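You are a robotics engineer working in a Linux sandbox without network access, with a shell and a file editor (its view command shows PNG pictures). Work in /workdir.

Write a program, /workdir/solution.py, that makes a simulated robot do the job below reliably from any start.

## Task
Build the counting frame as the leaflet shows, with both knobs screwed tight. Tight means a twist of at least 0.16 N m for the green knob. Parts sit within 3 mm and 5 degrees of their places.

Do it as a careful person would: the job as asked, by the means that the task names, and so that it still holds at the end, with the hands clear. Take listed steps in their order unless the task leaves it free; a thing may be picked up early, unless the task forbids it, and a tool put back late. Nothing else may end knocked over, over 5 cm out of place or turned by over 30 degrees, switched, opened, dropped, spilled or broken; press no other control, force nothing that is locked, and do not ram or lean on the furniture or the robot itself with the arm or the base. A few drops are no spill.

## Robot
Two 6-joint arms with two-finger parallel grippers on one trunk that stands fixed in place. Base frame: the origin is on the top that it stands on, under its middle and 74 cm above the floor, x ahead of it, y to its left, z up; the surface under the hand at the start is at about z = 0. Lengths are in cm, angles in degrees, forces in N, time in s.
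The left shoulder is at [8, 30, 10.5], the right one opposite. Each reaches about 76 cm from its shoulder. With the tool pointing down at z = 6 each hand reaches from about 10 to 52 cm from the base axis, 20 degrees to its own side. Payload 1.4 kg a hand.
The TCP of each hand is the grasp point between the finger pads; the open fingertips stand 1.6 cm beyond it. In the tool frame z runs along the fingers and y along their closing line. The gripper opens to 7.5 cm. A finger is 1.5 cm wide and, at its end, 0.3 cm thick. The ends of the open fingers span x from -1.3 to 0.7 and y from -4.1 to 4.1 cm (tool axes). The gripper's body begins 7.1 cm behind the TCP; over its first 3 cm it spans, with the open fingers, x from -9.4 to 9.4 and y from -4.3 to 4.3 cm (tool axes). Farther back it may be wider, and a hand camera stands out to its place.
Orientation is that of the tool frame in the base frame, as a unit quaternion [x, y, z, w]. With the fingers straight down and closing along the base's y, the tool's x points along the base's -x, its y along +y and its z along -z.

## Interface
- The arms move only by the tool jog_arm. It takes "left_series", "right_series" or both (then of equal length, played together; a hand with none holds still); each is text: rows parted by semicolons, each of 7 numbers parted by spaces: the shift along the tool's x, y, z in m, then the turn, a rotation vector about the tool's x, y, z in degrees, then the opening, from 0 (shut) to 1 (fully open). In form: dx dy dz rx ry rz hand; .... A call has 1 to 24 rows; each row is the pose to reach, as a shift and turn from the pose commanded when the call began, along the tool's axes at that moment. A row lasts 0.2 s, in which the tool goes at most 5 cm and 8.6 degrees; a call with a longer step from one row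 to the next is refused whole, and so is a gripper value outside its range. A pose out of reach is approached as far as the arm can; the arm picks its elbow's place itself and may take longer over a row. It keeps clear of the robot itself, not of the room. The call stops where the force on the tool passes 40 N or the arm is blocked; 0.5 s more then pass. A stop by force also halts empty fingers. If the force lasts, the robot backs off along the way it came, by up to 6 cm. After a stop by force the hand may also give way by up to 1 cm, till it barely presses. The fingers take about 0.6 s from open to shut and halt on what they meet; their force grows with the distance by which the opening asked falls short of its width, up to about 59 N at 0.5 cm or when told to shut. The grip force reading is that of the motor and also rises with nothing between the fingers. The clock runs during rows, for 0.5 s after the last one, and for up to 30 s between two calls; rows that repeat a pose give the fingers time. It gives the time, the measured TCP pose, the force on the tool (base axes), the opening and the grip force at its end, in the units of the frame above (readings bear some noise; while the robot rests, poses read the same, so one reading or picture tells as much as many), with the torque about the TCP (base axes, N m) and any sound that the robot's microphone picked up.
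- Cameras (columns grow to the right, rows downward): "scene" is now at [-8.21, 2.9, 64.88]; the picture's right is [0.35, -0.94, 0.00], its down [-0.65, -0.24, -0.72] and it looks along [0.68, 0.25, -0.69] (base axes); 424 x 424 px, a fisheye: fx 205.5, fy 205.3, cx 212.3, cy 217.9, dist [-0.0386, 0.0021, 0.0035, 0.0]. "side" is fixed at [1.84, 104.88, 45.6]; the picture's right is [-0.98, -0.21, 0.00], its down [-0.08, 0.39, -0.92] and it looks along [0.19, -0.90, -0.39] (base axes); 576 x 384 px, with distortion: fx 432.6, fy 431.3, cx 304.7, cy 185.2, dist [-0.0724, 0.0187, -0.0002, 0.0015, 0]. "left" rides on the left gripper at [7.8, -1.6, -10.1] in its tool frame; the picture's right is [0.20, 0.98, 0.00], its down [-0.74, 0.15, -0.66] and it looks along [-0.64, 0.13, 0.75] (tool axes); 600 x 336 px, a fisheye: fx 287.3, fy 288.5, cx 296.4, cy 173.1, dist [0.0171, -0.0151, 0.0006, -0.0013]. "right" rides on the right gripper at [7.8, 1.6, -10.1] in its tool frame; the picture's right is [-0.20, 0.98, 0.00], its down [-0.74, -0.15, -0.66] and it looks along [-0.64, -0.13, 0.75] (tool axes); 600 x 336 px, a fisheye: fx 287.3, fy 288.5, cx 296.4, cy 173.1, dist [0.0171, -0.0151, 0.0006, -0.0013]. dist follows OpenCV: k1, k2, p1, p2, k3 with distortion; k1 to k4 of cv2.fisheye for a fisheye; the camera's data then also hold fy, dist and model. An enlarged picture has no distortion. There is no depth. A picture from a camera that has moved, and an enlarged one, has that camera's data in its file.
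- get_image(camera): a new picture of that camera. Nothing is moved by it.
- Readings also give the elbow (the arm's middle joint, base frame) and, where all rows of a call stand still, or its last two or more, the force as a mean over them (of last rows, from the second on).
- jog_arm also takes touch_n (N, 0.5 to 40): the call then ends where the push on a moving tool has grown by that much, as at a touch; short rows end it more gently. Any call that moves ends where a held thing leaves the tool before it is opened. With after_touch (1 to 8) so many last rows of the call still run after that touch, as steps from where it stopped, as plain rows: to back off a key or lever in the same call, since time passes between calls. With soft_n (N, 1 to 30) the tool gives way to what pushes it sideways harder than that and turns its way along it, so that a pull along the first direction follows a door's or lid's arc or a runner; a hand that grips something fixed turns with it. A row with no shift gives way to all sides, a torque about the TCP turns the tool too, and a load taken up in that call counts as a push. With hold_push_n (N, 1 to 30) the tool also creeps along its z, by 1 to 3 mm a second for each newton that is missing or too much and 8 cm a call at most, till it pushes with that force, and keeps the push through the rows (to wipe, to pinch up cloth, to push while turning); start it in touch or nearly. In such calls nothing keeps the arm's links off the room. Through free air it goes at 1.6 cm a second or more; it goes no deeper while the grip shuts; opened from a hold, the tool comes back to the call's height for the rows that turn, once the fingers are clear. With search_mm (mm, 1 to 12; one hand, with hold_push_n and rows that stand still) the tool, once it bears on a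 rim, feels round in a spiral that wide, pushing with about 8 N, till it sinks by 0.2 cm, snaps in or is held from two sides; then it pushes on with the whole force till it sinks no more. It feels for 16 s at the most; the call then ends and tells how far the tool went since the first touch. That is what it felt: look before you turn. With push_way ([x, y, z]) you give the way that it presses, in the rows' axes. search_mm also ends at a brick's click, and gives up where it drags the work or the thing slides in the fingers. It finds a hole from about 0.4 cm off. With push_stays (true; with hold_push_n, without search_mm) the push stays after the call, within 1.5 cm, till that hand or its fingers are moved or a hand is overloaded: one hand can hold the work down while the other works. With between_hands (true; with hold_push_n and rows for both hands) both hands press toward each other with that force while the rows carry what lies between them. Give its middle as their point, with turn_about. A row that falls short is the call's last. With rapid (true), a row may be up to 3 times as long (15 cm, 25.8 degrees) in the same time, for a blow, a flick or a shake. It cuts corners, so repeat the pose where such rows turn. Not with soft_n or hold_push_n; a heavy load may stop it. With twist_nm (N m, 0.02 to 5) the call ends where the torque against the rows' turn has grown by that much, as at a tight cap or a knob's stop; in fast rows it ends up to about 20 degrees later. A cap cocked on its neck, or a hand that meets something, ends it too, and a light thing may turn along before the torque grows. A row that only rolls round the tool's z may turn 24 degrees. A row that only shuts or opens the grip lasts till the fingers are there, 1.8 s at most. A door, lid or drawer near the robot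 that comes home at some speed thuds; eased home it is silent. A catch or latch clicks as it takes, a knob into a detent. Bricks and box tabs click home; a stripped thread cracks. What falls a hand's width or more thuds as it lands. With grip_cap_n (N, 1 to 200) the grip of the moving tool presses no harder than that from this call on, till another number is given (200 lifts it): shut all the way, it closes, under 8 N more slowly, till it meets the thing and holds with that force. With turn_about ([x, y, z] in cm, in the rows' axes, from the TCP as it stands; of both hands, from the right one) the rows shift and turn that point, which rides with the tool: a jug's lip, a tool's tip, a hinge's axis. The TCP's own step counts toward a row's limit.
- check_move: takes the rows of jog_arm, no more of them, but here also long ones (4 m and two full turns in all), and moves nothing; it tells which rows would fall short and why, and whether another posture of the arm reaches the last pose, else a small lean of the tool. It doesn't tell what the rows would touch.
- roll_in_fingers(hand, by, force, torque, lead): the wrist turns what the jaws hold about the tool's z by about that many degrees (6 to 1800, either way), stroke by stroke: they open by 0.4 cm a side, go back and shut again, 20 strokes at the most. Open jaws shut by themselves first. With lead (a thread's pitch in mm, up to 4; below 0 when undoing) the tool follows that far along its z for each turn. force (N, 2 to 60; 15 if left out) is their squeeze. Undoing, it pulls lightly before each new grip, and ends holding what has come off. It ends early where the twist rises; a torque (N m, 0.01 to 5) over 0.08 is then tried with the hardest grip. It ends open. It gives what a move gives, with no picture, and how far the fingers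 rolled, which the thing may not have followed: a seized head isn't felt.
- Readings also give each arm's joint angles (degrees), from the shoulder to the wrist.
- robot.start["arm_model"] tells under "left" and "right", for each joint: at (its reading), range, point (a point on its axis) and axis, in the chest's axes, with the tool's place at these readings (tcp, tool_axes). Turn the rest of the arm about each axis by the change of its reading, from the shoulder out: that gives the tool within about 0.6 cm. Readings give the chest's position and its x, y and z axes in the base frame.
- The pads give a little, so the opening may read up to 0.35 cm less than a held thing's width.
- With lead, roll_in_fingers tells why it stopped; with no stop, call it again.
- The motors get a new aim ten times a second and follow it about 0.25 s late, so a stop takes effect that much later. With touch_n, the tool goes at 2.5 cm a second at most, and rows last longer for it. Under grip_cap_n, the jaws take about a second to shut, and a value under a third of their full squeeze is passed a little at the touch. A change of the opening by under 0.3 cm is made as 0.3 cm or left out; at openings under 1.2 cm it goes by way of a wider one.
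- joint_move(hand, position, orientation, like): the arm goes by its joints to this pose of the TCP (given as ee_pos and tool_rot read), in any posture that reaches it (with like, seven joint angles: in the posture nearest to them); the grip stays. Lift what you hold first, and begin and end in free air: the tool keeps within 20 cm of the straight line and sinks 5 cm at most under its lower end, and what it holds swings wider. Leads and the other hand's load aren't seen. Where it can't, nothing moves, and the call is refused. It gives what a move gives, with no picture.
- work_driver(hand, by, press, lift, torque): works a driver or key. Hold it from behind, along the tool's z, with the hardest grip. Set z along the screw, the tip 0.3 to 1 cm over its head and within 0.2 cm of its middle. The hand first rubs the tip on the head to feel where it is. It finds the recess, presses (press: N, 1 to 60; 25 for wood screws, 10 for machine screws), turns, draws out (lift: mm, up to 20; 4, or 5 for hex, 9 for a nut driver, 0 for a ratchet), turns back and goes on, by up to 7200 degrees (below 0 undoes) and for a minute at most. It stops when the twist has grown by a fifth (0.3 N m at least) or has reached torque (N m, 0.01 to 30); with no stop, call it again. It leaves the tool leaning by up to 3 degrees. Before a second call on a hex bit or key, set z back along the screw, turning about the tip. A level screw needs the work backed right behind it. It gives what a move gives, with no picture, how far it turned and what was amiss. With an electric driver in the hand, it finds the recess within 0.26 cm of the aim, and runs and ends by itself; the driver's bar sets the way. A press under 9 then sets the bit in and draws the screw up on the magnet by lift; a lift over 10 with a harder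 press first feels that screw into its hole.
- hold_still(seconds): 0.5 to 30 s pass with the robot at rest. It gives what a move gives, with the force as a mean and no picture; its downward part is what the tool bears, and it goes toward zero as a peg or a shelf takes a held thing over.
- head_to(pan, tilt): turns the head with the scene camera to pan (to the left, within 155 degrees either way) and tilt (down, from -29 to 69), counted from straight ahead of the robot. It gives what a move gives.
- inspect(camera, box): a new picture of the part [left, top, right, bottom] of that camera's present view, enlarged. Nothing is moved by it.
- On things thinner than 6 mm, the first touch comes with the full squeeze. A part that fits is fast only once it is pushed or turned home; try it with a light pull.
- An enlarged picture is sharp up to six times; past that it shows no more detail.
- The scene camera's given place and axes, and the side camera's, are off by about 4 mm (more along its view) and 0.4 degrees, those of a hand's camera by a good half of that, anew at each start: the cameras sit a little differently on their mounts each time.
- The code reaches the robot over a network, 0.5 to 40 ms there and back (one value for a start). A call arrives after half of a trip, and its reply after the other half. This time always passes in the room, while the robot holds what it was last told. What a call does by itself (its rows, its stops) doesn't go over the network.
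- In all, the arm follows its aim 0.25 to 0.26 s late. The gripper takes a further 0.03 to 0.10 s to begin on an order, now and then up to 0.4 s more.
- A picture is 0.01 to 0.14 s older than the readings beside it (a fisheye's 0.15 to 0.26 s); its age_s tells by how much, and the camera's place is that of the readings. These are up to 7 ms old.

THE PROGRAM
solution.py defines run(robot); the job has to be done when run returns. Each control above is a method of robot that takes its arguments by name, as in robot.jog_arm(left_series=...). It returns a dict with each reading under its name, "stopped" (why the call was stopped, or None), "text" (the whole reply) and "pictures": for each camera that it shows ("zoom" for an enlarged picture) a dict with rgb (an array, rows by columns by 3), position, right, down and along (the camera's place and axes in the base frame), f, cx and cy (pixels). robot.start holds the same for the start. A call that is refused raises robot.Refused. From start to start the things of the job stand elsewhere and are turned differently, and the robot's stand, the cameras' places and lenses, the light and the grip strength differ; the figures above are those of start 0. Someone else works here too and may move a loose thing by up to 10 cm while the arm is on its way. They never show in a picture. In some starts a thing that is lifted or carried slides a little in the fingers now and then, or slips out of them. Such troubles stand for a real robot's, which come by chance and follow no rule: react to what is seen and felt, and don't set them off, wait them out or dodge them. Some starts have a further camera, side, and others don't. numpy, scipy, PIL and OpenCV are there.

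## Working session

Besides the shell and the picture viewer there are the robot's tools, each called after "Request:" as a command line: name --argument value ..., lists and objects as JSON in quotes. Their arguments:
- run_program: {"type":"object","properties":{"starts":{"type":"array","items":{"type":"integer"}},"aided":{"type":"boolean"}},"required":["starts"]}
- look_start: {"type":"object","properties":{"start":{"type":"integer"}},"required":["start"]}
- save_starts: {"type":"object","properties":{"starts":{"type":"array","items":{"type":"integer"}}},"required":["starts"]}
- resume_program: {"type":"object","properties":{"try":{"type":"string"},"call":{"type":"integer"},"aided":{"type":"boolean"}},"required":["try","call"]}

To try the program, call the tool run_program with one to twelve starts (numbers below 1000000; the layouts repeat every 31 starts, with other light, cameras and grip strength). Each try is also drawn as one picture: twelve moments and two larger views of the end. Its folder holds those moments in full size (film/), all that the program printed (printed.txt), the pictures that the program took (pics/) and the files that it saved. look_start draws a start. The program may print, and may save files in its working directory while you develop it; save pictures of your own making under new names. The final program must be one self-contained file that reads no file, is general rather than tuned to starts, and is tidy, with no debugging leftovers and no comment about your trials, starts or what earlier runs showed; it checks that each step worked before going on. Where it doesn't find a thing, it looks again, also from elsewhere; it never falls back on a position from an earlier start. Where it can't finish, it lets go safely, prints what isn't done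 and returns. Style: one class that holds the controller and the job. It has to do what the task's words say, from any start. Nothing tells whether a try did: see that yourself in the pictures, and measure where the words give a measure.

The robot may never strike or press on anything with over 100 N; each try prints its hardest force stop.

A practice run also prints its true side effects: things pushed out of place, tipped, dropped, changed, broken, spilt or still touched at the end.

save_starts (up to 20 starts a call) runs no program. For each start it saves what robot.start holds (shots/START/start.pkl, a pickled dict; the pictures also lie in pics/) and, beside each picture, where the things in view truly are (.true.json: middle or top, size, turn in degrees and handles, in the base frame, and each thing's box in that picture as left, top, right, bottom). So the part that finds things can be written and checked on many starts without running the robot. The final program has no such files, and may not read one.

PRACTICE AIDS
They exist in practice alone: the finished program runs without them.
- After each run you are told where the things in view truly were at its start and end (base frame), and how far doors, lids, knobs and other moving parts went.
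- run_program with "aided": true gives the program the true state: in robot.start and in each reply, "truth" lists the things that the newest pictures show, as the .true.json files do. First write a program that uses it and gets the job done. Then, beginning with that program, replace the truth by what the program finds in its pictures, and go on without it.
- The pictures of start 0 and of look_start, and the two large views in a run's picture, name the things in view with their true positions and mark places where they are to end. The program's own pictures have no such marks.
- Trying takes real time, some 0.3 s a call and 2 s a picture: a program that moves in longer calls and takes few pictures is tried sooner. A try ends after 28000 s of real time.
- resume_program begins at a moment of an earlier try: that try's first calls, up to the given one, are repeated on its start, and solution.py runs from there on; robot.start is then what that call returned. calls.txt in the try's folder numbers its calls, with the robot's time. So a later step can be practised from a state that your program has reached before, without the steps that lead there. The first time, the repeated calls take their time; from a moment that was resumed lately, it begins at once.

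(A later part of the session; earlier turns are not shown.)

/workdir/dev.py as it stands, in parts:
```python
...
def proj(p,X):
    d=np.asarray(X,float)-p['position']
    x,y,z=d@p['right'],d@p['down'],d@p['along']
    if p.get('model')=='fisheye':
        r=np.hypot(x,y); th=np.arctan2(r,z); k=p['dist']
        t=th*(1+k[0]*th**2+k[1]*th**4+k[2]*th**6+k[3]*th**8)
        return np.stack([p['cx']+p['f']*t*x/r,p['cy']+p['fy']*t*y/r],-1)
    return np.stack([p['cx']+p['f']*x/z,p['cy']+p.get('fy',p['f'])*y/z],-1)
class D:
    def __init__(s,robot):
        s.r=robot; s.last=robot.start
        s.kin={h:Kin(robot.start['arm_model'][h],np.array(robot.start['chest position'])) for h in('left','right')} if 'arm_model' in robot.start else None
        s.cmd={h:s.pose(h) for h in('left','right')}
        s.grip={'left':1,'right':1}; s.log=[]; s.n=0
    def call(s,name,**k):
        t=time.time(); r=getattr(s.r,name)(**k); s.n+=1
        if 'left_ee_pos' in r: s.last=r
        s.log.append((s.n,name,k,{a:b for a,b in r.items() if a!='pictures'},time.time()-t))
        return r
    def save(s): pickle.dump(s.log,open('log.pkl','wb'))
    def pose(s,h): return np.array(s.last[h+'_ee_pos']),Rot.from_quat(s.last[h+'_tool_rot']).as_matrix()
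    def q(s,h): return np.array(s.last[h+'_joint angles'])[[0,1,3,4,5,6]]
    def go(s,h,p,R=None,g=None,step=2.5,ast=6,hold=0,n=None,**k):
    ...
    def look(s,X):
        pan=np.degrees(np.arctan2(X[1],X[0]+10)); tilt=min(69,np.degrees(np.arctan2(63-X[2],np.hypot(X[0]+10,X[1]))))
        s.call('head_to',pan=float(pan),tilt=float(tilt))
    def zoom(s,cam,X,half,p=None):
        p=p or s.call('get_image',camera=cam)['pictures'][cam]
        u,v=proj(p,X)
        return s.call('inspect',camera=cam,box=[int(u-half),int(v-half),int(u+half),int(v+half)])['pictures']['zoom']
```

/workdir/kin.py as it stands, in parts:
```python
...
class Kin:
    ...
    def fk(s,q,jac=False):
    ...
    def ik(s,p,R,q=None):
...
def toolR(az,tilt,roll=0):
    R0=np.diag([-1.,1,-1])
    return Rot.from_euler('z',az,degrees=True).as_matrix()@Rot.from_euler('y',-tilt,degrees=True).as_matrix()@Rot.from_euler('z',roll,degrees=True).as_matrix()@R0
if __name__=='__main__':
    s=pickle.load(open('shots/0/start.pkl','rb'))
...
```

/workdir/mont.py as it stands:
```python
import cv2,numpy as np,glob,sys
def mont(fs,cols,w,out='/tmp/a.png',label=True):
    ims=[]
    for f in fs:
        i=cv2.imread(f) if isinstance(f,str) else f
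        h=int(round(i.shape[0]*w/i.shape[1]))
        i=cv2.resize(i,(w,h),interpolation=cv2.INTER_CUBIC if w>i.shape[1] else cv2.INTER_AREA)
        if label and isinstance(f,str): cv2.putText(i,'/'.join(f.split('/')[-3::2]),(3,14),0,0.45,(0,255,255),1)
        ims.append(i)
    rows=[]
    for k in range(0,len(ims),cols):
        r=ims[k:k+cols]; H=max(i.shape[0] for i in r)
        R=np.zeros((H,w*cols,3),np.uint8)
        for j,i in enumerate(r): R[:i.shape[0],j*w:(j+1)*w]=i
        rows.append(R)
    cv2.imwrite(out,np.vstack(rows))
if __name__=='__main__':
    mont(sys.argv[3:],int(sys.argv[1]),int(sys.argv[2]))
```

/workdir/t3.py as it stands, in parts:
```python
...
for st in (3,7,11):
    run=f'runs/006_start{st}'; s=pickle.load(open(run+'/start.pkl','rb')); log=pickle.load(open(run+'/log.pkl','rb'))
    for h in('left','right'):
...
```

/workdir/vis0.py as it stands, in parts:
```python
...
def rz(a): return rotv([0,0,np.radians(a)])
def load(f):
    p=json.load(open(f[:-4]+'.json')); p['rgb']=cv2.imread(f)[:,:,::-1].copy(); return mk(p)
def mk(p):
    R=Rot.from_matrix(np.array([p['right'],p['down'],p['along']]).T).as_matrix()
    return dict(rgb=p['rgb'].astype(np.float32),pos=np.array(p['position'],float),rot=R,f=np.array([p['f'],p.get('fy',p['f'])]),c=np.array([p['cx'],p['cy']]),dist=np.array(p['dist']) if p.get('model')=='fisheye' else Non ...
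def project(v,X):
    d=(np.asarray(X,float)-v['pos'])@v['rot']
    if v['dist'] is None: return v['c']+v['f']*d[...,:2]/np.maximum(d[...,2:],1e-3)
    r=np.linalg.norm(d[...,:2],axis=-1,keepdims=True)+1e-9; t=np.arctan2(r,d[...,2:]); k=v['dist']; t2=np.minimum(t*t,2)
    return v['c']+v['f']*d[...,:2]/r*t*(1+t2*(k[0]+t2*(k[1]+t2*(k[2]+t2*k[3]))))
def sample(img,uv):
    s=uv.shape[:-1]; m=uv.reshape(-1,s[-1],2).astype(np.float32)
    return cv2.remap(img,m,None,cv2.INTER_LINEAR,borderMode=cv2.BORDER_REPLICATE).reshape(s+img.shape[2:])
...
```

```bash
cd /workdir; cat > t5.py <<'E'
from dev import *
import sys
def replay(run,kin=None):
    s=pickle.load(open(run+'/start.pkl','rb')); log=pickle.load(open(run+'/log.pkl','rb'))
    for h in('left','right'):
        k=Kin(s['arm_model'][h],np.array(s['chest position']))
        p=np.array(s[h+'_ee_pos']);R=Rot.from_quat(s[h+'_tool_rot']).as_matrix(); qp=k.at; out=[]
        for n,name,a,r,t in log:
            if name=='jog_arm' and h+'_series' in a:
                row=np.array(a[h+'_series'].split(';')[-1].split(),float); p=p+R@row[:3]*100; R=R@rotv(np.radians(row[3:6]))
                qc,_=k.ik(p,R); q=np.array(r[h+'_joint angles'])[[0,1,3,4,5,6]]
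                J=k.fk(q,True)[2]; tau=J[:3].T@np.array(r[h+'_wrist_force'])/100+J[3:].T@np.array(r[h+'_torque'])
                out.append((q-qc,q-qp,tau,q)); qp=q
        yield h,np.array(out)
rotv=lambda w:Rot.from_rotvec(w).as_matrix()
if __name__=='__main__':
  for st in(3,7,11):
    for h,o in replay(f'runs/006_start{st}'):
        print(st,h)
        if st==3 and h=='left':
            for x in o[:28]: print(x[0],x[1].round(0),x[2])
        for j in range(6):
            up=o[:,1,j]>2; dn=o[:,1,j]<-2; A=np.c_[o[:,0,j],np.ones(len(o))]; c=np.linalg.lstsq(A,o[:,2,j],rcond=None)[0]
            print('  j',j,'up %.2f %.2f dn %.2f %.2f'%(o[up,0,j].mean(),o[up,0,j].std(),o[dn,0,j].mean(),o[dn,0,j].std()),'k %.1f off %.2f res %.2f'%(c[0]*57.3,c[1],(A@c-o[:,2,j]).std()))
E
python3 t5.py
```

```text
3 left
[-0.55  0.19 -0.95  0.1  -1.13 -0.76] [ 10. -66.  62. -25.   9.  16.] [-0.28 -0.39 -1.07 -0.47  0.3  -0.11]
[ 0.39 -0.44  0.98  0.54  0.62  0.59] [ -5.  28. -11.  -4.  -5. -16.] [ 0.32  0.85  2.07  1.06 -0.31  0.13]
[-0.16  0.83  0.83 -0.58  0.52  0.6 ] [  0.  -4.  -0.   7.  -2. -15.] [ 0.12  0.75  1.09  0.01 -0.15  0.1 ]
[ 0.26  0.6   0.81 -0.57  1.08  0.97] [-48. -27.   1.  20. -22. -63.] [ 0.45  0.39  1.16  0.38 -0.49  0.17]
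[-0.35 -0.38  0.91 -0.44  0.82 -0.87] [ 42.  33. -19.   4.  22. 112.] [-0.04  0.43  1.49  0.66  0.36 -0.22]
[ 0.14  0.47 -1.1   0.94  0.99  0.74] [-10. -24.  22. -21.  -7. -30.] [-0.02 -0.48 -1.61 -0.8  -0.1   0.16]
[-0.52 -0.71  1.17  0.69 -0.88  0.77] [ 20.  26.  -7.  -7.   6. -29.] [-0.37  0.83  2.07  1.15  0.1   0.08]
[ 0.59 -0.04  1.05 -0.82  0.79  0.78] [-19. -31.  -4.  24.  -4.   2.] [ 0.32  0.32  1.03  0.18 -0.46  0.22]
[-0.44 -0.54 -0.74  0.9  -0.6  -0.81] [ 19.  17.   6. -17.   8.  24.] [-0.3  -0.4  -0.93 -0.29  0.3  -0.17]
[ 0.28 -0.45  0.88 -0.35  0.71  0.91] [ -8.  12. -10.   8.  -4. -41.] [ 0.28  0.59  1.77  0.87 -0.41  0.3 ]
[ 0.52  0.66 -1.01  1.1   0.93  0.76] [ -4.  -6.   6.  -8.  -2. -11.] [ 0.55 -0.48 -1.57 -0.83 -0.27  0.  ]
[-0.27  0.73 -0.88  0.62 -0.48 -0.86] [ 8. -1.  3. -3.  5. 85.] [-0.71 -0.45 -1.64 -0.96  0.53 -0.12]
[ 0.46  0.46 -0.97 -0.33  0.76  0.67] [-10. -14.   7.  -1.  -6. -78.] [ 0.32 -0.52 -1.42 -0.71 -0.17  0.03]
[-0.35  0.55  0.95 -0.52 -0.59 -0.97] [ 24.  -4. -14.  24.   8. 101.] [-0.52  0.39  0.56 -0.24  0.59 -0.08]
[-15.5   -1.23   8.35  -8.    -7.03   5.52] [ 13.  -0.  -8.   6.   6. -10.] [-0.26  0.32  1.19  0.35  0.22 -0.02]
[-14.04  -1.7    9.52  -8.33  -4.95   7.12] [-20.  10.   1. -16. -30. -99.] [ 0.36  0.43  1.12  0.6  -0.23  0.21]
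[-16.68  -0.78   6.01  -8.26  -6.87   1.93] [ 20.  20. -20.   7.  10.  28.] [-0.05  0.86  2.19  1.17  0.09 -0.03]
[-15.3   -0.37   5.73  -7.42  -5.37   5.19] [ -6. -13.  10.  -2.  -3. -25.] [ 0.4  -0.29 -1.13 -0.62 -0.29  0.07]
[-17.42   0.21   4.17  -8.16  -6.38   1.87] [18. -2.  1. -0.  8. 46.] [-0.35 -0.26 -0.98 -0.61  0.22 -0.15]
[-17.63  -0.55   4.81  -7.45  -5.73   1.4 ] [ 7.  4. -2. -1.  4. 52.] [-0.22  0.74  1.91  1.13  0.34 -0.28]
[-16.08  -0.65   6.12  -8.54  -5.97   3.87] [-18.   6.  -4.   2.  -7. -68.] [ 0.38  0.6   1.73  0.96 -0.18  0.17]
[-17.44   0.75   4.57  -7.47  -6.68   1.37] [11. -0.  0. -0.  5. 33.] [-0.17  0.52  0.6   0.07  0.17 -0.11]
[-17.59  -1.54   5.36  -9.95  -6.27   1.84] [  3. -21.  11.  -1.   2.  17.] [-0.18 -0.32 -0.56 -0.24  0.13 -0.09]
[-16.47  -0.47   5.56  -8.32  -5.96   3.16] [-12.  27. -17.   2.  -6. -30.] [ 0.5   0.55  1.47  0.82 -0.2   0.15]
[-15.6   -0.49   5.04  -7.55  -5.13   4.74] [ -3. -14.  11.  -2.  -2. -22.] [ 0.42 -0.52 -1.48 -0.65 -0.36  0.12]
[-14.21  -0.58   6.66  -8.41  -5.05   6.39] [-14.  -4.   5.  -0.  -7. -27.] [ 0.18 -0.34 -1.26 -0.74 -0.17 -0.02]
[-18.14  -0.57   4.74  -8.43  -6.1    0.87] [34.  8. -7. -2. 17. 90.] [-0.16  0.73  1.92  1.06  0.21 -0.26]
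[-15.89  -0.54   5.67  -7.84  -6.03   3.85] [-24.  14. -11.   4. -10. -84.] [ 0.15  0.57  1.91  1.28 -0.09  0.24]
  j 0 up -10.04 8.36 dn -7.90 7.78 k 0.0 off 0.03 res 0.33
  j 1 up -0.80 0.62 dn 0.08 0.62 k -10.7 off 0.14 res 0.48
  j 2 up 2.93 4.54 dn 3.53 2.66 k 7.4 off -0.03 res 1.32
  j 3 up -3.59 3.74 dn -1.97 4.08 k -2.2 off 0.00 res 0.72
  j 4 up -3.89 3.00 dn -2.29 3.16 k -0.9 off -0.06 res 0.29
  j 5 up 0.58 1.19 dn 3.04 2.33 k 1.5 off -0.04 res 0.14
3 right
  j 0 up -0.46 0.16 dn 0.52 0.25 k 32.2 off -0.05 res 0.14
  j 1 up -0.30 0.18 dn 0.22 0.25 k -67.9 off -0.01 res 0.30
  j 2 up -0.70 0.12 dn 0.99 0.07 k 91.2 off -0.03 res 0.26
  j 3 up -1.02 0.06 dn 1.15 0.00 k -11.6 off 0.05 res 0.60
  j 4 up -0.62 0.11 dn 0.58 0.11 k -13.6 off 0.05 res 0.29
  j 5 up -0.92 0.13 dn 0.92 0.10 k 8.2 off -0.02 res 0.09
7 left
  j 0 up -0.51 0.39 dn 0.46 0.34 k 19.5 off 0.04 res 0.17
  j 1 up -0.35 0.21 dn 0.23 0.36 k -30.3 off 0.10 res 0.35
  j 2 up -0.94 0.36 dn 1.00 0.23 k 67.1 off 0.01 res 0.44
  j 3 up -0.97 0.20 dn 0.55 0.80 k -2.2 off 0.10 res 0.62
  j 4 up -0.77 0.49 dn 0.77 0.30 k -12.6 off -0.01 res 0.20
  j 5 up -1.20 0.34 dn 0.91 0.44 k 6.0 off 0.02 res 0.09
7 right
  j 0 up -0.47 0.38 dn -0.03 0.68 k 11.8 off 0.10 res 0.25
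  j 1 up -0.53 0.23 dn 0.14 0.21 k -43.7 off 0.03 res 0.34
  j 2 up -0.62 0.47 dn 1.47 0.03 k 61.8 off -0.29 res 0.58
  j 3 up -0.98 0.00 dn 0.71 0.18 k 7.8 off 0.02 res 0.65
  j 4 up -0.82 0.05 dn 0.59 0.43 k -12.0 off -0.02 res 0.19
  j 5 up -0.90 0.30 dn 0.41 0.56 k 6.1 off -0.00 res 0.10
11 left
  j 0 up -10.11 11.44 dn -18.10 15.38 k -0.0 off -0.07 res 0.38
  j 1 up -8.67 13.37 dn -9.36 10.48 k 0.2 off 0.14 res 0.41
  j 2 up 3.62 9.31 dn 3.07 7.03 k -0.0 off 0.33 res 1.17
  j 3 up 4.18 7.67 dn 0.51 8.78 k -0.3 off 0.12 res 0.62
  j 4 up 6.11 8.50 dn -4.37 7.85 k 0.7 off 0.00 res 0.29
  j 5 up 30.54 19.89 dn 33.10 26.79 k -0.0 off 0.01 res 0.18
11 right
  j 0 up -0.12 0.31 dn 0.29 0.23 k 27.1 off 0.00 res 0.17
  j 1 up -0.55 0.22 dn 0.08 0.33 k -51.0 off -0.16 res 0.32
  j 2 up -0.55 0.54 dn 1.16 0.15 k 89.0 off -0.12 res 0.49
  j 3 up -0.30 0.48 dn 0.99 0.15 k 1.6 off -0.07 res 0.76
  j 4 up -0.63 0.36 dn 0.74 0.15 k -11.2 off -0.02 res 0.19
  j 5 up -0.77 0.23 dn 0.79 0.26 k 7.1 off -0.00 res 0.12
```

```bash
cd /workdir; python3 - <<'E'
import pickle
for st in (3,11):
    log=pickle.load(open(f'runs/006_start{st}/log.pkl','rb'))
    for n,name,a,r,t in log:
        if name=='jog_arm':
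            extra=[l for l in r['text'].split('\n') if not l.startswith(('left_','right_','chest','head','t:')) and 'allow a turn' not in l]
            if extra or r['stopped']: print(st,n,r['stopped'],extra,len(list(a.values())[0].split(';')), r['left_joint angles'])
E
```

```text
3 34 None ['left hand out of reach, approached as far as the arm can: row 5 (row 5: joint 4 at its end (1 is at the shoulder); short by 0.6 cm and 3.0 degrees)'] 8 [30.6, -36.8, 0.0, 111.2, 86.8, 100.7, 48.8]
11 16 None ["left hand out of reach, approached as far as the arm can: row 1 (row 1: the arm would meet the robot's body; short by 0.5 cm and 3.0 degrees)"] 11 [-17.0, -42.7, 0.0, 134.5, 65.0, 82.6, 1.5]
11 20 None ["left hand out of reach, approached as far as the arm can: row 4 (row 4: the arm would meet the robot's body; short by 0.5 cm and 3.0 degrees)"] 8 [-30.1, -50.1, 0.0, 132.0, 78.6, 78.8, -1.3]
11 22 None ["left hand out of reach, approached as far as the arm can: row 1 (row 1: the arm would meet the robot's body; short by 0.9 cm and 5.0 degrees)"] 4 [-30.0, -50.1, 0.0, 132.0, 78.7, 78.5, -2.5]
11 26 None ["left hand out of reach, approached as far as the arm can: row 10 (row 10: the arm would meet the robot's body; short by 0.5 cm and 4.0 degrees)"] 14 [-2.5, -53.8, 0.0, 130.1, 79.7, 94.2, 49.2]
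11 28 None ['left hand out of reach, approached as far as the arm can: row 6 (row 6: joint 4 at its end (1 is at the shoulder); short by 0.6 cm and 5.0 degrees)'] 11 [-40.0, -42.7, 0.0, 125.0, 86.8, 74.1, 36.9]
11 34 None ['left hand out of reach, approached as far as the arm can: row 5 (row 5: joint 4 at its end (1 is at the shoulder); short by 2.2 cm and 3.0 degrees)'] 6 [-2.1, -52.2, 0.0, 115.9, 86.6, 100.2, 55.2]
```

```bash
cd /workdir; cat > solution.py <<'E'
import sys; sys.path.insert(0,'/workdir')
from dev import *
def run(robot):
    d=D(robot)
    pickle.dump({k:v for k,v in robot.start.items() if k!='pictures'},open('start.pkl','wb'))
    h='left'
    d.go(h,[36,29,18],toolR(0,15))
    d.go(h,[42,36,26],toolR(15,65))
    for g in (1,.6,.3,0):
        d.go(h,d.cmd[h][0],g=g,hold=4)
        d.call('get_image',camera=h)
        d.call('inspect',camera=h,box=[130,70,470,260])
    d.go(h,d.cmd[h][0],g=1,hold=4)
    # side view of the fingers for the side camera
    d.go(h,[36,48,16],toolR(20,10,-8),hold=2); p,R=d.pose(h)
    d.zoom('side',p+R@[-1,0,-4],60)
    d.go(h,[25,48,16],toolR(40,10,58),hold=2); p,R=d.pose(h)
    d.zoom('side',p+R@[-1,0,-4],60)
    # close-ups
    d.go(h,[34,31,8],toolR(0,35),hold=2)
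    d.go(h,[31,31,5.5],toolR(0,40),hold=2)
    d.zoom(h,[32.4,29.9,1.8],60)
    d.go(h,[30,31,22],toolR(0,25)); d.go(h,[25,12,22],toolR(-45,25)); d.go(h,[27,9.5,20.5],toolR(-45,30),hold=2)
    d.zoom(h,[30,6.6,17],50)
    d.go(h,[22,12,21],toolR(-45,20)); d.go(h,[17,-7,12],toolR(-73,20));d.go(h,[12,-10,5],toolR(-80,40),hold=2)
    d.zoom(h,[10.9,-14.1,1.2],45)
    h='right'
    d.go(h,[34,-29,19],toolR(0,20)); d.go(h,[28,-27,19],toolR(0,25),hold=2)
    d.zoom(h,[33.2,-27.5,16],40)
    d.go(h,[24,-27,8],toolR(0,10),hold=2); d.zoom(h,[33.2,-27.5,2],50)
    d.go(h,[20,-12,12],toolR(50,5)); d.go(h,[22,-8,7],toolR(30,5),hold=2); d.zoom(h,[29,-3.1,2.4],50)
    for l in d.log:
        if 'out of reach' in l[3]['text'] or l[3].get('stopped'): print(l[0],l[3]['text'][:50],l[3]['stopped'])
    d.save()
E
```

```text
(no output)
```

Request:
run_program --starts '[3]'

```text
start 3: the program crashed; ended at 16 s after 18 calls; force stops 0; side effects: none; picture: runs/007_start3/film.png
truly, at the start (base frame, cm): counting frame base middle [29.0, -3.1, 9.3], turned -96.0 degrees; wooden rod middle [34.9, -23.3, 8.5], turned -111.0 degrees; wooden rod middle [33.2, -27.5, 8.5], turned -111.0 degrees; wooden rod middle [32.0, -32.0, 8.5], turned -112.0 degrees; red wooden bead middle [32.4, 29.9, 1.8], turned -107.0 degrees; red wooden bead middle [24.5, 25.6, 1.8], turned -107.0 degrees; yellow wooden bead middle [28.2, 37.8, 1.8], turned -107.0 degrees; yellow wooden bead middle [36.7, 21.9, 1.8], turned -107.0 degrees; yellow wooden bead middle [34.3, 36.0, 1.8], turned -107.0 degrees; blue wooden bead middle [26.3, 31.7, 1.8], turned -107.0 degrees; blue wooden bead middle [30.6, 23.7, 1.8], turned -107.0 degrees; blue wooden bead middle [40.4, 34.1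, 1.8], turned -107.0 degrees; blue wooden bead middle [38.6, 28.0, 1.8], turned -107.0 degrees; top rail middle [41.5, -2.8, 0.9], turned -88.0 degrees; green knob middle [10.9, -14.1, 1.2], turned 178.0 degrees; green knob middle [45.0, -36.3, 1.2], turned 166.0 degrees
truly, at the end (base frame, cm): counting frame base middle [29.0, -3.1, 9.3], turned -96.0 degrees; wooden rod middle [34.9, -23.3, 8.5], turned -111.0 degrees; wooden rod middle [33.2, -27.5, 8.5], turned -111.0 degrees; wooden rod middle [32.0, -32.0, 8.5], turned -112.0 degrees; red wooden bead middle [32.4, 29.9, 1.8], turned -107.0 degrees; red wooden bead middle [24.5, 25.6, 1.8], turned -107.0 degrees; yellow wooden bead middle [28.2, 37.8, 1.8], turned -107.0 degrees; yellow wooden bead middle [36.7, 21.9, 1.8], turned -107.0 degrees; yellow wooden bead middle [34.3, 36.0, 1.8], turned -107.0 degrees; blue wooden bead middle [26.3, 31.7, 1.8], turned -107.0 degrees; blue wooden bead middle [30.6, 23.7, 1.8], turned -107.0 degrees; blue wooden bead middle [40.4, 34.1, 1.8], turned -107.0 degrees; blue wooden bead middle [38.6, 28.0, 1.8], turned -107.0 degrees; top rail middle [41.5, -2.8, 0.9], turned -88.0 degrees; green knob middle [10.9, -14.1, 1.2], turned 178.0 degrees; green knob middle [45.0, -36.3, 1.2], turned 166.0 degrees
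Traceback (most recent call last):
  File "solution.py", line 16, in run
    d.zoom('side',p+R@[-1,0,-4],60)
    ~~~~~~^^^^^^^^^^^^^^^^^^^^^^^^^
  File "/workdir/dev.py", line 52, in zoom
    return s.call('inspect',camera=cam,box=[int(u-half),int(v-half),int(u+half),int(v+half)])['pictures']['zoom']
           ~~~~~~^^^^^^^^^^^^^^^^^^^^^^^^^^^^^^^^^^^^^^^^^^^^^^^^^^^^^^^^^^^^^^^^^^^^^^^^^^^^
  File "/workdir/dev.py", line 21, in call
    t=time.time(); r=getattr(s.r,name)(**k); s.n+=1
                     ~~~~~~~~~~~~~~~~~^^^^^
Refused: -10 is not a number from 0 to 576
```

```bash
cd /workdir; python3 mont.py 4 480 runs/007_start3/pics/*zoom.png; ls runs/007_start3/pics/*zoom.png | tr '\n' ' '
```

```text
runs/007_start3/pics/006_zoom.png runs/007_start3/pics/009_zoom.png runs/007_start3/pics/012_zoom.png runs/007_start3/pics/016_zoom.png 
```

View /tmp/a.png

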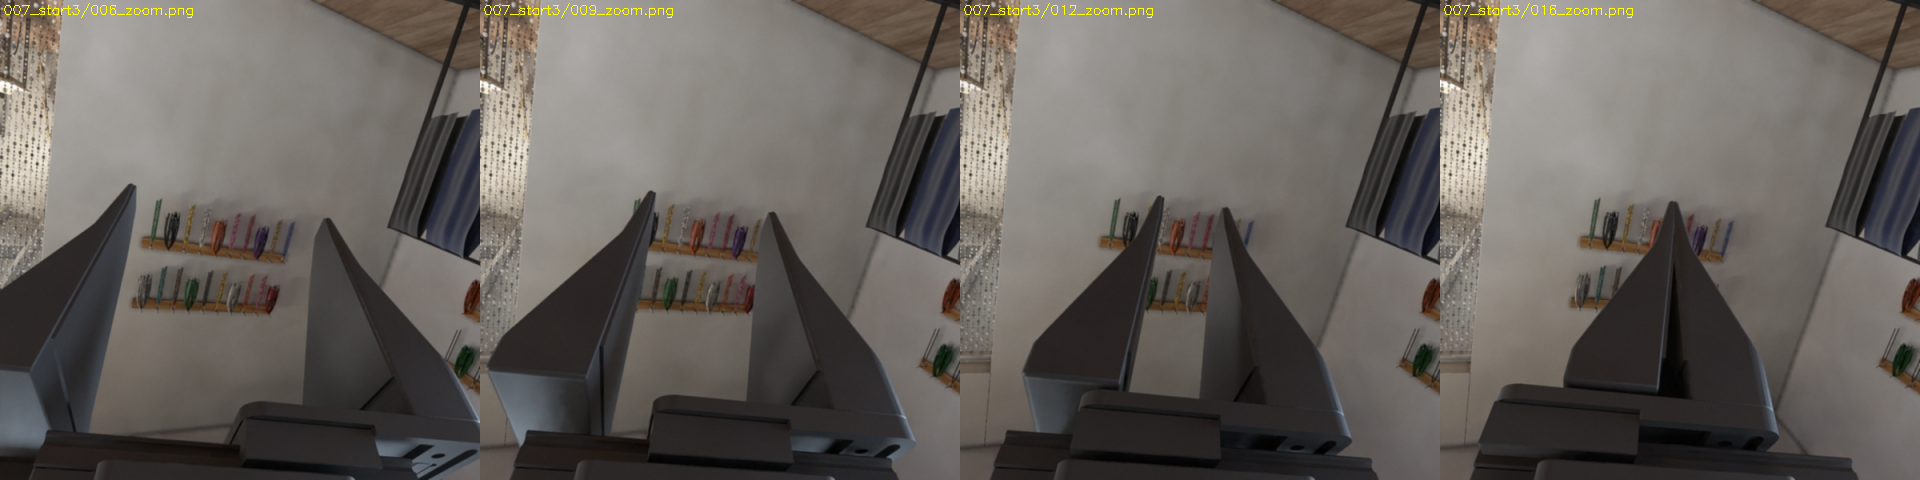

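```bash
cd /workdir; python3 - <<'E'
import re
s=open('dev.py').read()
s=s.replace("        u,v=proj(p,X)\n","        u,v=proj(p,X); H,W=p['rgb'].shape[:2]; u=np.clip(u,half,W-half); v=np.clip(v,half,H-half)\n")
open('dev.py','w').write(s)
s=open('solution.py').read()
s=s.replace("box=[130,70,470,260]","box=[200,80,400,280]").replace("for g in (1,.6,.3,0):","for g in (.6,.3,0):")
s=s.replace("d.go(h,[36,48,16],toolR(20,10,-8),hold=2); p,R=d.pose(h)\n    d.zoom('side',p+R@[-1,0,-4],60)","d.go(h,[28,22,24],toolR(-20,25,-60),hold=2); p,R=d.pose(h); d.look(p)\n    d.zoom('scene',p+R@[-1,0,-4],35)")
s=s.replace("d.go(h,[25,48,16],toolR(40,10,58),hold=2); p,R=d.pose(h)\n    d.zoom('side',p+R@[-1,0,-4],60)","d.go(h,[22,44,16],toolR(40,10,-40),hold=2); p,R=d.pose(h)\n    d.zoom('side',p+R@[-1,0,-4],60)")
open('solution.py','w').write(s)
import cv2; print(cv2.imread('runs/007_start3/pics/006_zoom.png').shape, open('runs/007_start3/pics/006_zoom.json').read())
E
```

```text
(600, 600, 3) {"position": [30.34, 31.01, 23.31], "right": [-0.3154, 0.9327, -0.1751], "down": [-0.2936, 0.0796, 0.9526], "along": [0.9023, 0.3518, 0.2489], "f": 426.3, "cx": 291.7, "cy": 315.3, "age_s": 0.187}
```

Request:
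run_program --starts '[3]'

```text
start 3: the program ran to its end; ended at 44 s after 44 calls; force stops 1, the hardest at 40 N; side effects: cf base is still touched; picture: runs/008_start3/film.png
truly, at the start (base frame, cm): counting frame base middle [29.0, -3.1, 9.3], turned -96.0 degrees; wooden rod middle [34.9, -23.3, 8.5], turned -111.0 degrees; wooden rod middle [33.2, -27.5, 8.5], turned -111.0 degrees; wooden rod middle [32.0, -32.0, 8.5], turned -112.0 degrees; red wooden bead middle [32.4, 29.9, 1.8], turned -107.0 degrees; red wooden bead middle [24.5, 25.6, 1.8], turned -107.0 degrees; yellow wooden bead middle [28.2, 37.8, 1.8], turned -107.0 degrees; yellow wooden bead middle [36.7, 21.9, 1.8], turned -107.0 degrees; yellow wooden bead middle [34.3, 36.0, 1.8], turned -107.0 degrees; blue wooden bead middle [26.3, 31.7, 1.8], turned -107.0 degrees; blue wooden bead middle [30.6, 23.7, 1.8], turned -107.0 degrees; blue wooden bead middle [40.4, 34.1, 1.8], turned -107.0 degrees; blue wooden bead middle [38.6, 28.0, 1.8], turned -107.0 degrees; top rail middle [41.5, -2.8, 0.9], turned -88.0 degrees; green knob middle [10.9, -14.1, 1.2], turned 178.0 degrees; green knob middle [45.0, -36.3, 1.2], turned 166.0 degrees
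truly, at the end (base frame, cm): counting frame base middle [27.3, 3.6, 9.4], turned -113.0 degrees; wooden rod middle [35.2, -22.9, 8.5], turned -107.0 degrees; wooden rod middle [33.8, -27.2, 8.5], turned -107.0 degrees; wooden rod middle [33.0, -31.3, 8.5], turned -119.0 degrees; red wooden bead middle [32.4, 29.9, 1.8], turned -107.0 degrees; red wooden bead middle [24.5, 25.6, 1.8], turned -107.0 degrees; yellow wooden bead middle [28.2, 37.8, 1.8], turned -107.0 degrees; yellow wooden bead middle [36.7, 21.9, 1.8], turned -107.0 degrees; yellow wooden bead middle [34.3, 36.0, 1.8], turned -107.0 degrees; blue wooden bead middle [26.3, 31.7, 1.8], turned -107.0 degrees; blue wooden bead middle [30.6, 23.7, 1.8], turned -107.0 degrees; blue wooden bead middle [40.4, 34.1, 1.8], turned -107.0 degrees; blue wooden bead middle [38.6, 28.0, 1.8], turned -107.0 degrees; top rail middle [41.5, -2.8, 0.9], turned -88.0 degrees; green knob middle [10.9, -14.1, 1.2], turned 178.0 degrees; green knob middle [45.0, -36.3, 1.2], turned 166.0 degrees
42 t: 44.3
left_ee_pos: [10.96, -8.23, 5.06]
left_too stopped in row 6 (right hand): the force on the tool passed its limit at 40 N (the readings are from after the stop) (hand on the other arm); the commanded pose is now the measured one
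```

```bash
cd /workdir; python3 mont.py 4 480 runs/008_start3/pics/*zoom.png; ls runs/008_start3/pics/*zoom.png | tr '\n' ' '
```

```text
runs/008_start3/pics/006_zoom.png runs/008_start3/pics/009_zoom.png runs/008_start3/pics/012_zoom.png runs/008_start3/pics/019_zoom.png runs/008_start3/pics/022_zoom.png runs/008_start3/pics/027_zoom.png runs/008_start3/pics/033_zoom.png runs/008_start3/pics/039_zoom.png runs/008_start3/pics/043_zoom.png runs/008_start3/pics/046_zoom.png runs/008_start3/pics/051_zoom.png 
```

View /tmp/a.png

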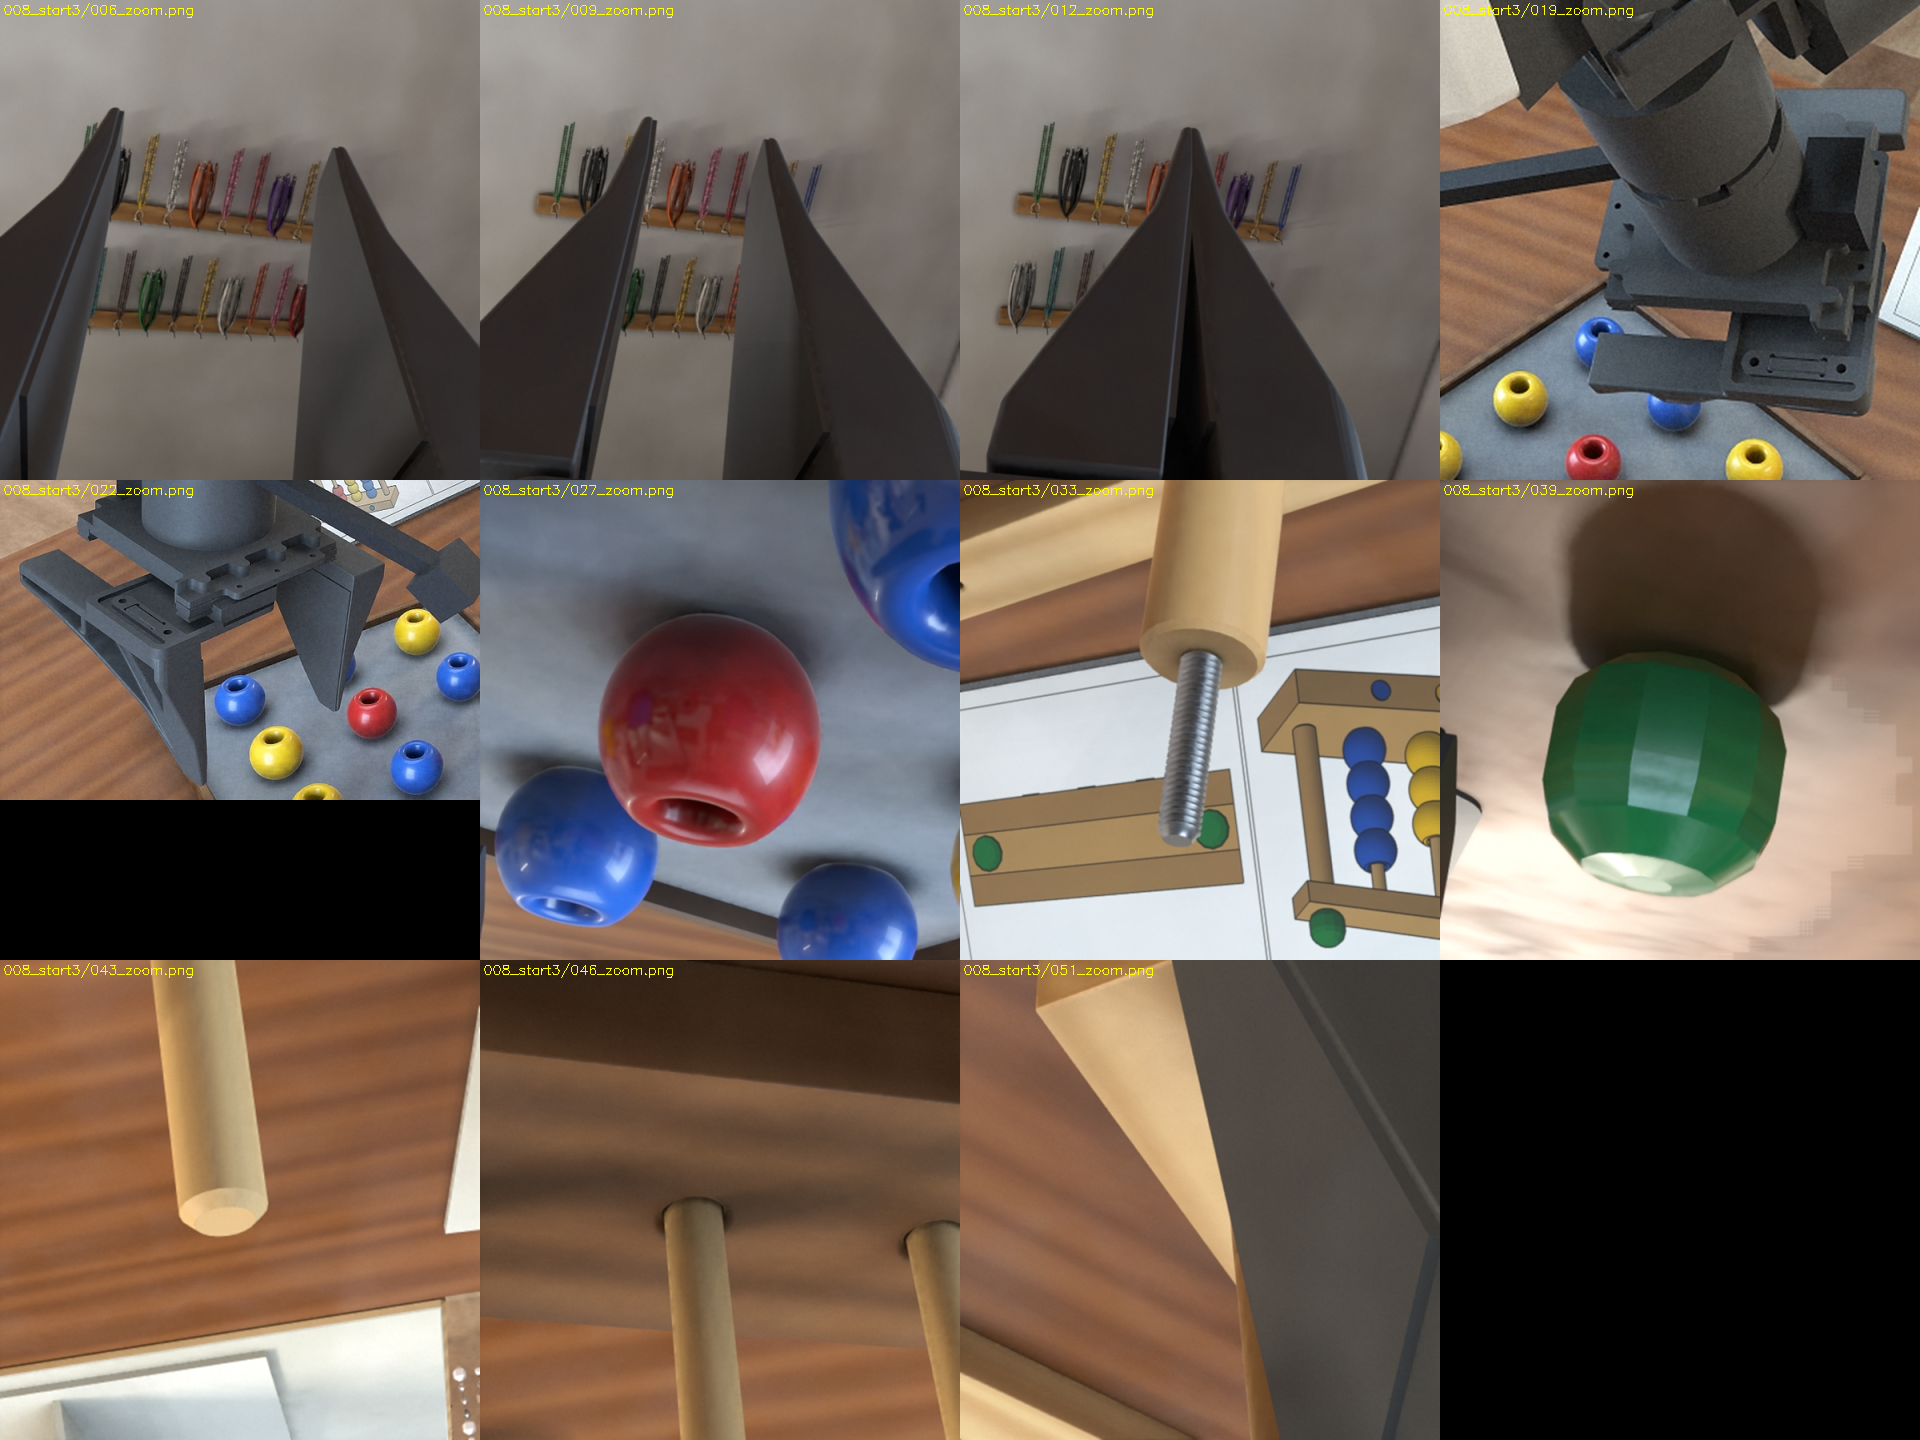

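```bash
cd /workdir; cat > t6.py <<'E'
from vis0 import *
from mont import mont
ims=[]
for f,w in (('runs/007_start3/pics/006_zoom.png',7.5),('runs/008_start3/pics/006_zoom.png',4.5)):
    v=load(f); v['rgb']=255*(v['rgb']/255)**.55
    v['pos']=np.array([7.8,-1.6,-10.1]); 
    s=pickle.load(open('shots/3/start.pkl','rb')); P=mk(s['pictures']['left']); R=Rot.from_quat(s['left_tool_rot']).as_matrix()
    v['rot']=R.T@P['rot']; v['pos']=R.T@(P['pos']-s['left_ee_pos']); print(v['pos'],v['rot'].round(3))
    for y in (w/2,-w/2):
        xs=np.linspace(-10,3,520); zs=np.linspace(-9,4,520); X,Zz=np.meshgrid(xs,zs)
        im=sample(v['rgb'],project(v,np.dstack([X,np.full_like(X,y),Zz])))[:,:,::-1].astype(np.uint8).copy()
        for k in range(14):
            cv2.line(im,(k*40,0),(k*40,520),(0,255,0) if k==10 else (0,110,0),1); cv2.line(im,(0,k*40),(520,k*40),(0,255,0) if k==9 else (0,110,0),1)
        ims.append(im)
    if w==7.5 or 1:
        xs=np.linspace(-8,8,520); zs=np.linspace(-10,6,520); Y,Zz=np.meshgrid(xs,zs)
        im=sample(v['rgb'],project(v,np.dstack([np.full_like(Y,.55),Y,Zz])))[:,:,::-1].astype(np.uint8).copy()
        for k in range(17):
            c=int(k*32.5); cv2.line(im,(c,0),(c,520),(0,255,0) if k==8 else (0,110,0),1); cv2.line(im,(0,c),(520,c),(0,255,0) if k==10 else (0,110,0),1)
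        ims.append(im)
mont(ims,3,520)
E
python3 t6.py
```

```text
[  7.8   -1.66 -10.07] [[ 0.2  -0.74 -0.64]
 [ 0.98  0.15  0.13]
 [ 0.   -0.66  0.75]]
[  7.8   -1.66 -10.07] [[ 0.2  -0.74 -0.64]
 [ 0.98  0.15  0.13]
 [ 0.   -0.66  0.75]]
```

View /tmp/a.png

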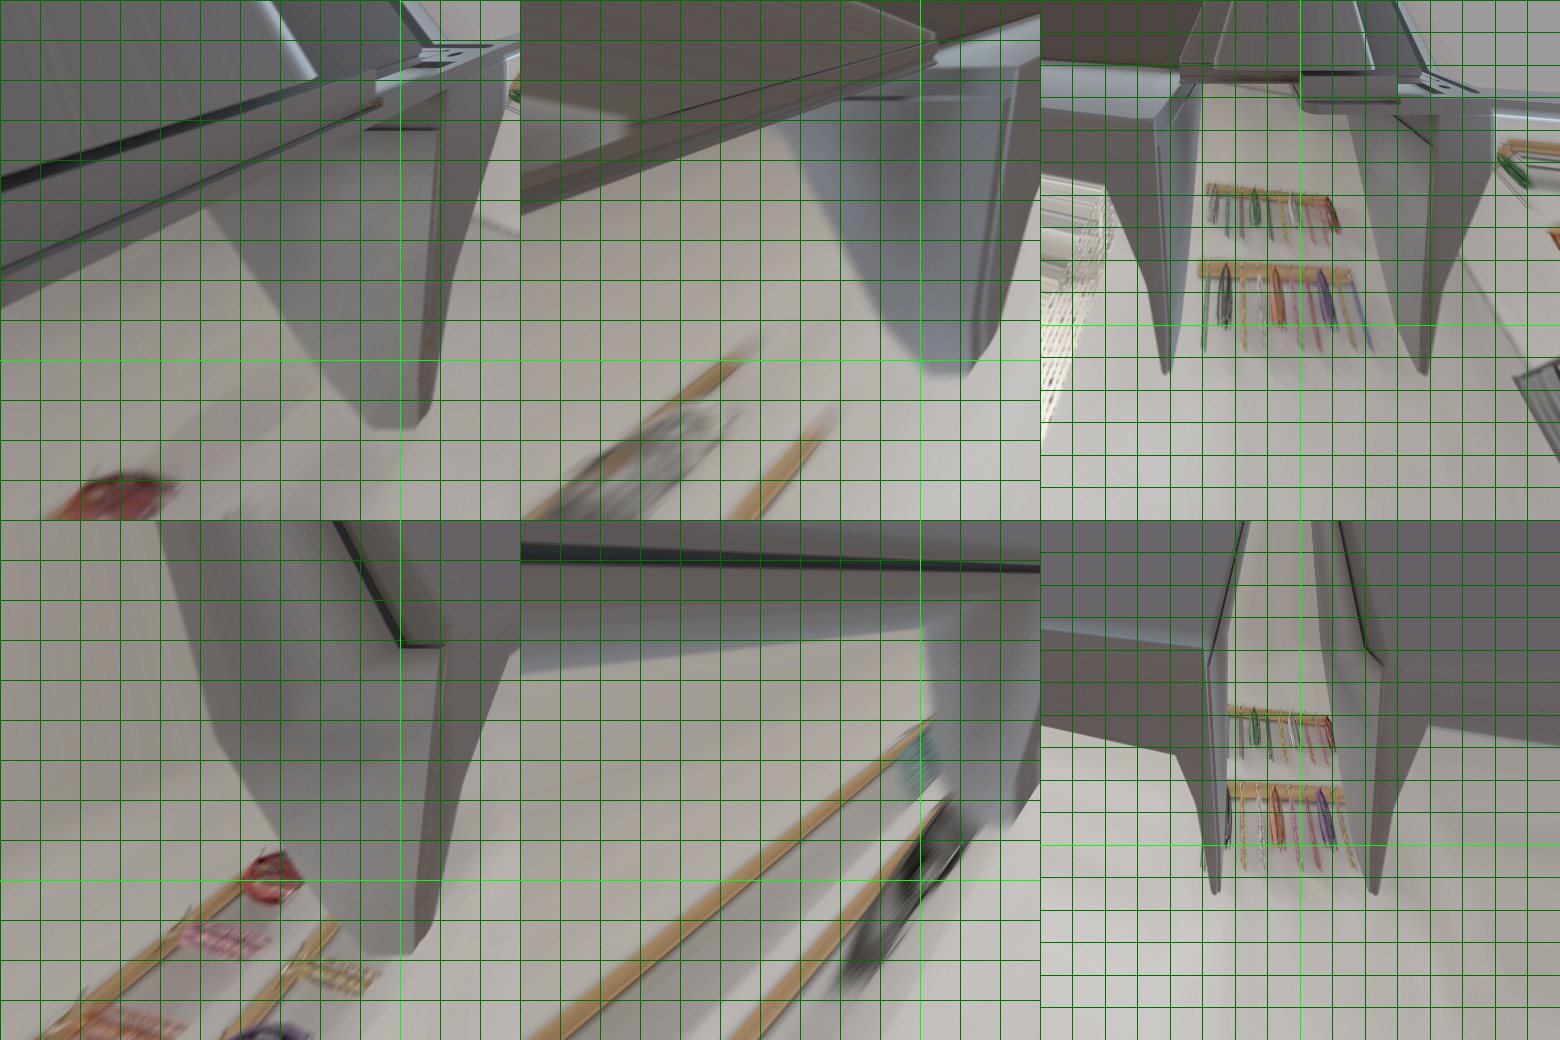

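```bash
cd /workdir; cat > t7.py <<'E'
from vis0 import *
S={}
for st in range(31):
    try: s=pickle.load(open(f'shots/{st}/start.pkl','rb'))
    except: continue
    v=mk(s['pictures']['scene']); tr=json.load(open(f'shots/{st}/pics/000_scene.true.json'))['things']
    def add(k,X):
        c=np.median(sample(v['rgb'],project(v,np.array(X))[None])[0],0); S.setdefault(k,[]).append(c)
    for t in tr:
        if 'box' not in t: continue
        c=np.array(t['centre']); R=rz(t['yaw']); n=t['name']
        if 'base' in n:
            add('wood',[[c[0],c[1],2.4]+R@[x,2,0] for x in range(-8,9)])
        elif 'rail' in n: add('rail',[[c[0],c[1],1.7]+R@[x,0,0] for x in range(-8,9)])
        elif 'bead' in n and 'tray' not in n: add(n.split()[0],[c+[x,y,-.3] for x in(-.6,0,.6) for y in(-.6,0,.6)]); add('felt',[c+R@[3.2,3.2,-1.3],c+R@[-3.2,3.2,-1.3],c+R@[3.2,-3.2,-1.3]])
        elif 'knob' in n: add('green',[c+[x,y,0] for x in(-.4,0,.4) for y in(-.4,0,.4)]); add('table',[c+[3,3,-1.2],c+[-3,3,-1.2],c+[3,-3,-1.2]])
    for h in('left','right'):
        im=s['pictures'][h]['rgb'].astype(float); S.setdefault('finger',[]).append(np.median(im[305:330,200:400].reshape(-1,3),0))
for k,a in S.items():
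    a=np.array(a); L=np.log(a+12); f=np.c_[L[:,0]-L[:,1],L[:,1]-L[:,2],a.max(1)]
    print(k.ljust(7),len(a),*np.percentile(f,[0,5,50,95,100],axis=0).T)
E
python3 t7.py
```

```text
wood    30 [0.08 0.1  0.14 0.19 0.22] [0.17 0.19 0.23 0.31 0.32] [134.65 142.76 174.97 233.7  253.61]
red     56 [-0.02  0.41  0.72  0.89  0.9 ] [-0.21 -0.13 -0.05  0.01  0.05] [ 70.7   77.81 108.31 142.2  175.06]
felt    219 [-0.22 -0.13 -0.07  0.08  0.4 ] [-0.36 -0.15 -0.09 -0.01  0.18] [ 57.45  86.99 117.96 169.17 202.12]
yellow  64 [0.02 0.04 0.13 0.2  0.22] [0.23 0.36 0.68 0.95 0.97] [ 73.52  82.19 136.64 183.17 207.75]
blue    99 [-0.53 -0.43 -0.34 -0.16 -0.07] [-0.7  -0.63 -0.51 -0.33 -0.12] [ 63.5   77.21 113.42 160.66 187.72]
rail    30 [0.01 0.07 0.12 0.19 0.19] [0.17 0.19 0.23 0.32 0.35] [136.8  143.8  191.38 247.03 255.  ]
green   42 [-0.7  -0.69 -0.57 -0.26  0.22] [0.22 0.25 0.34 0.42 0.49] [ 66.44  72.18 111.22 145.37 157.85]
table   42 [0.16 0.21 0.27 0.33 0.39] [0.08 0.11 0.19 0.25 0.35] [ 82.05  84.2  109.93 158.96 175.01]
finger  60 [-0.15 -0.12 -0.06  0.02  0.09] [-0.15 -0.13 -0.07 -0.01  0.12] [ 29.    32.    52.    84.25 121.  ]
```

```bash
cd /workdir; cat > t8.py <<'E'
from vis0 import *
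from mont import mont
ims=[]
for f in ['runs/004_start6/pics/003_zoom.png','runs/004_start9/pics/012_zoom.png','runs/006_start3/pics/086_right.png','runs/006_start7/pics/082_right.png','runs/006_start11/pics/042_left.png','runs/008_start3/pics/043_zoom.png','runs/008_start3/pics/046_zoom.png','runs/008_start3/pics/027_zoom.png']:
    im=cv2.imread(f); L=np.log(cv2.GaussianBlur(im.astype(np.float32),(0,0),1)+12); B,G,R=L.transpose(2,0,1)
    g=2*G-R-B; w=R-B
    ims+=[im,cv2.applyColorMap(np.clip((g+.3)/.6*255,0,255).astype(np.uint8),cv2.COLORMAP_JET),cv2.applyColorMap(np.clip((w+.5)/2*255,0,255).astype(np.uint8),cv2.COLORMAP_JET)]
mont(ims,6,320)
E
python3 t8.py
```

```text
(no output)
```

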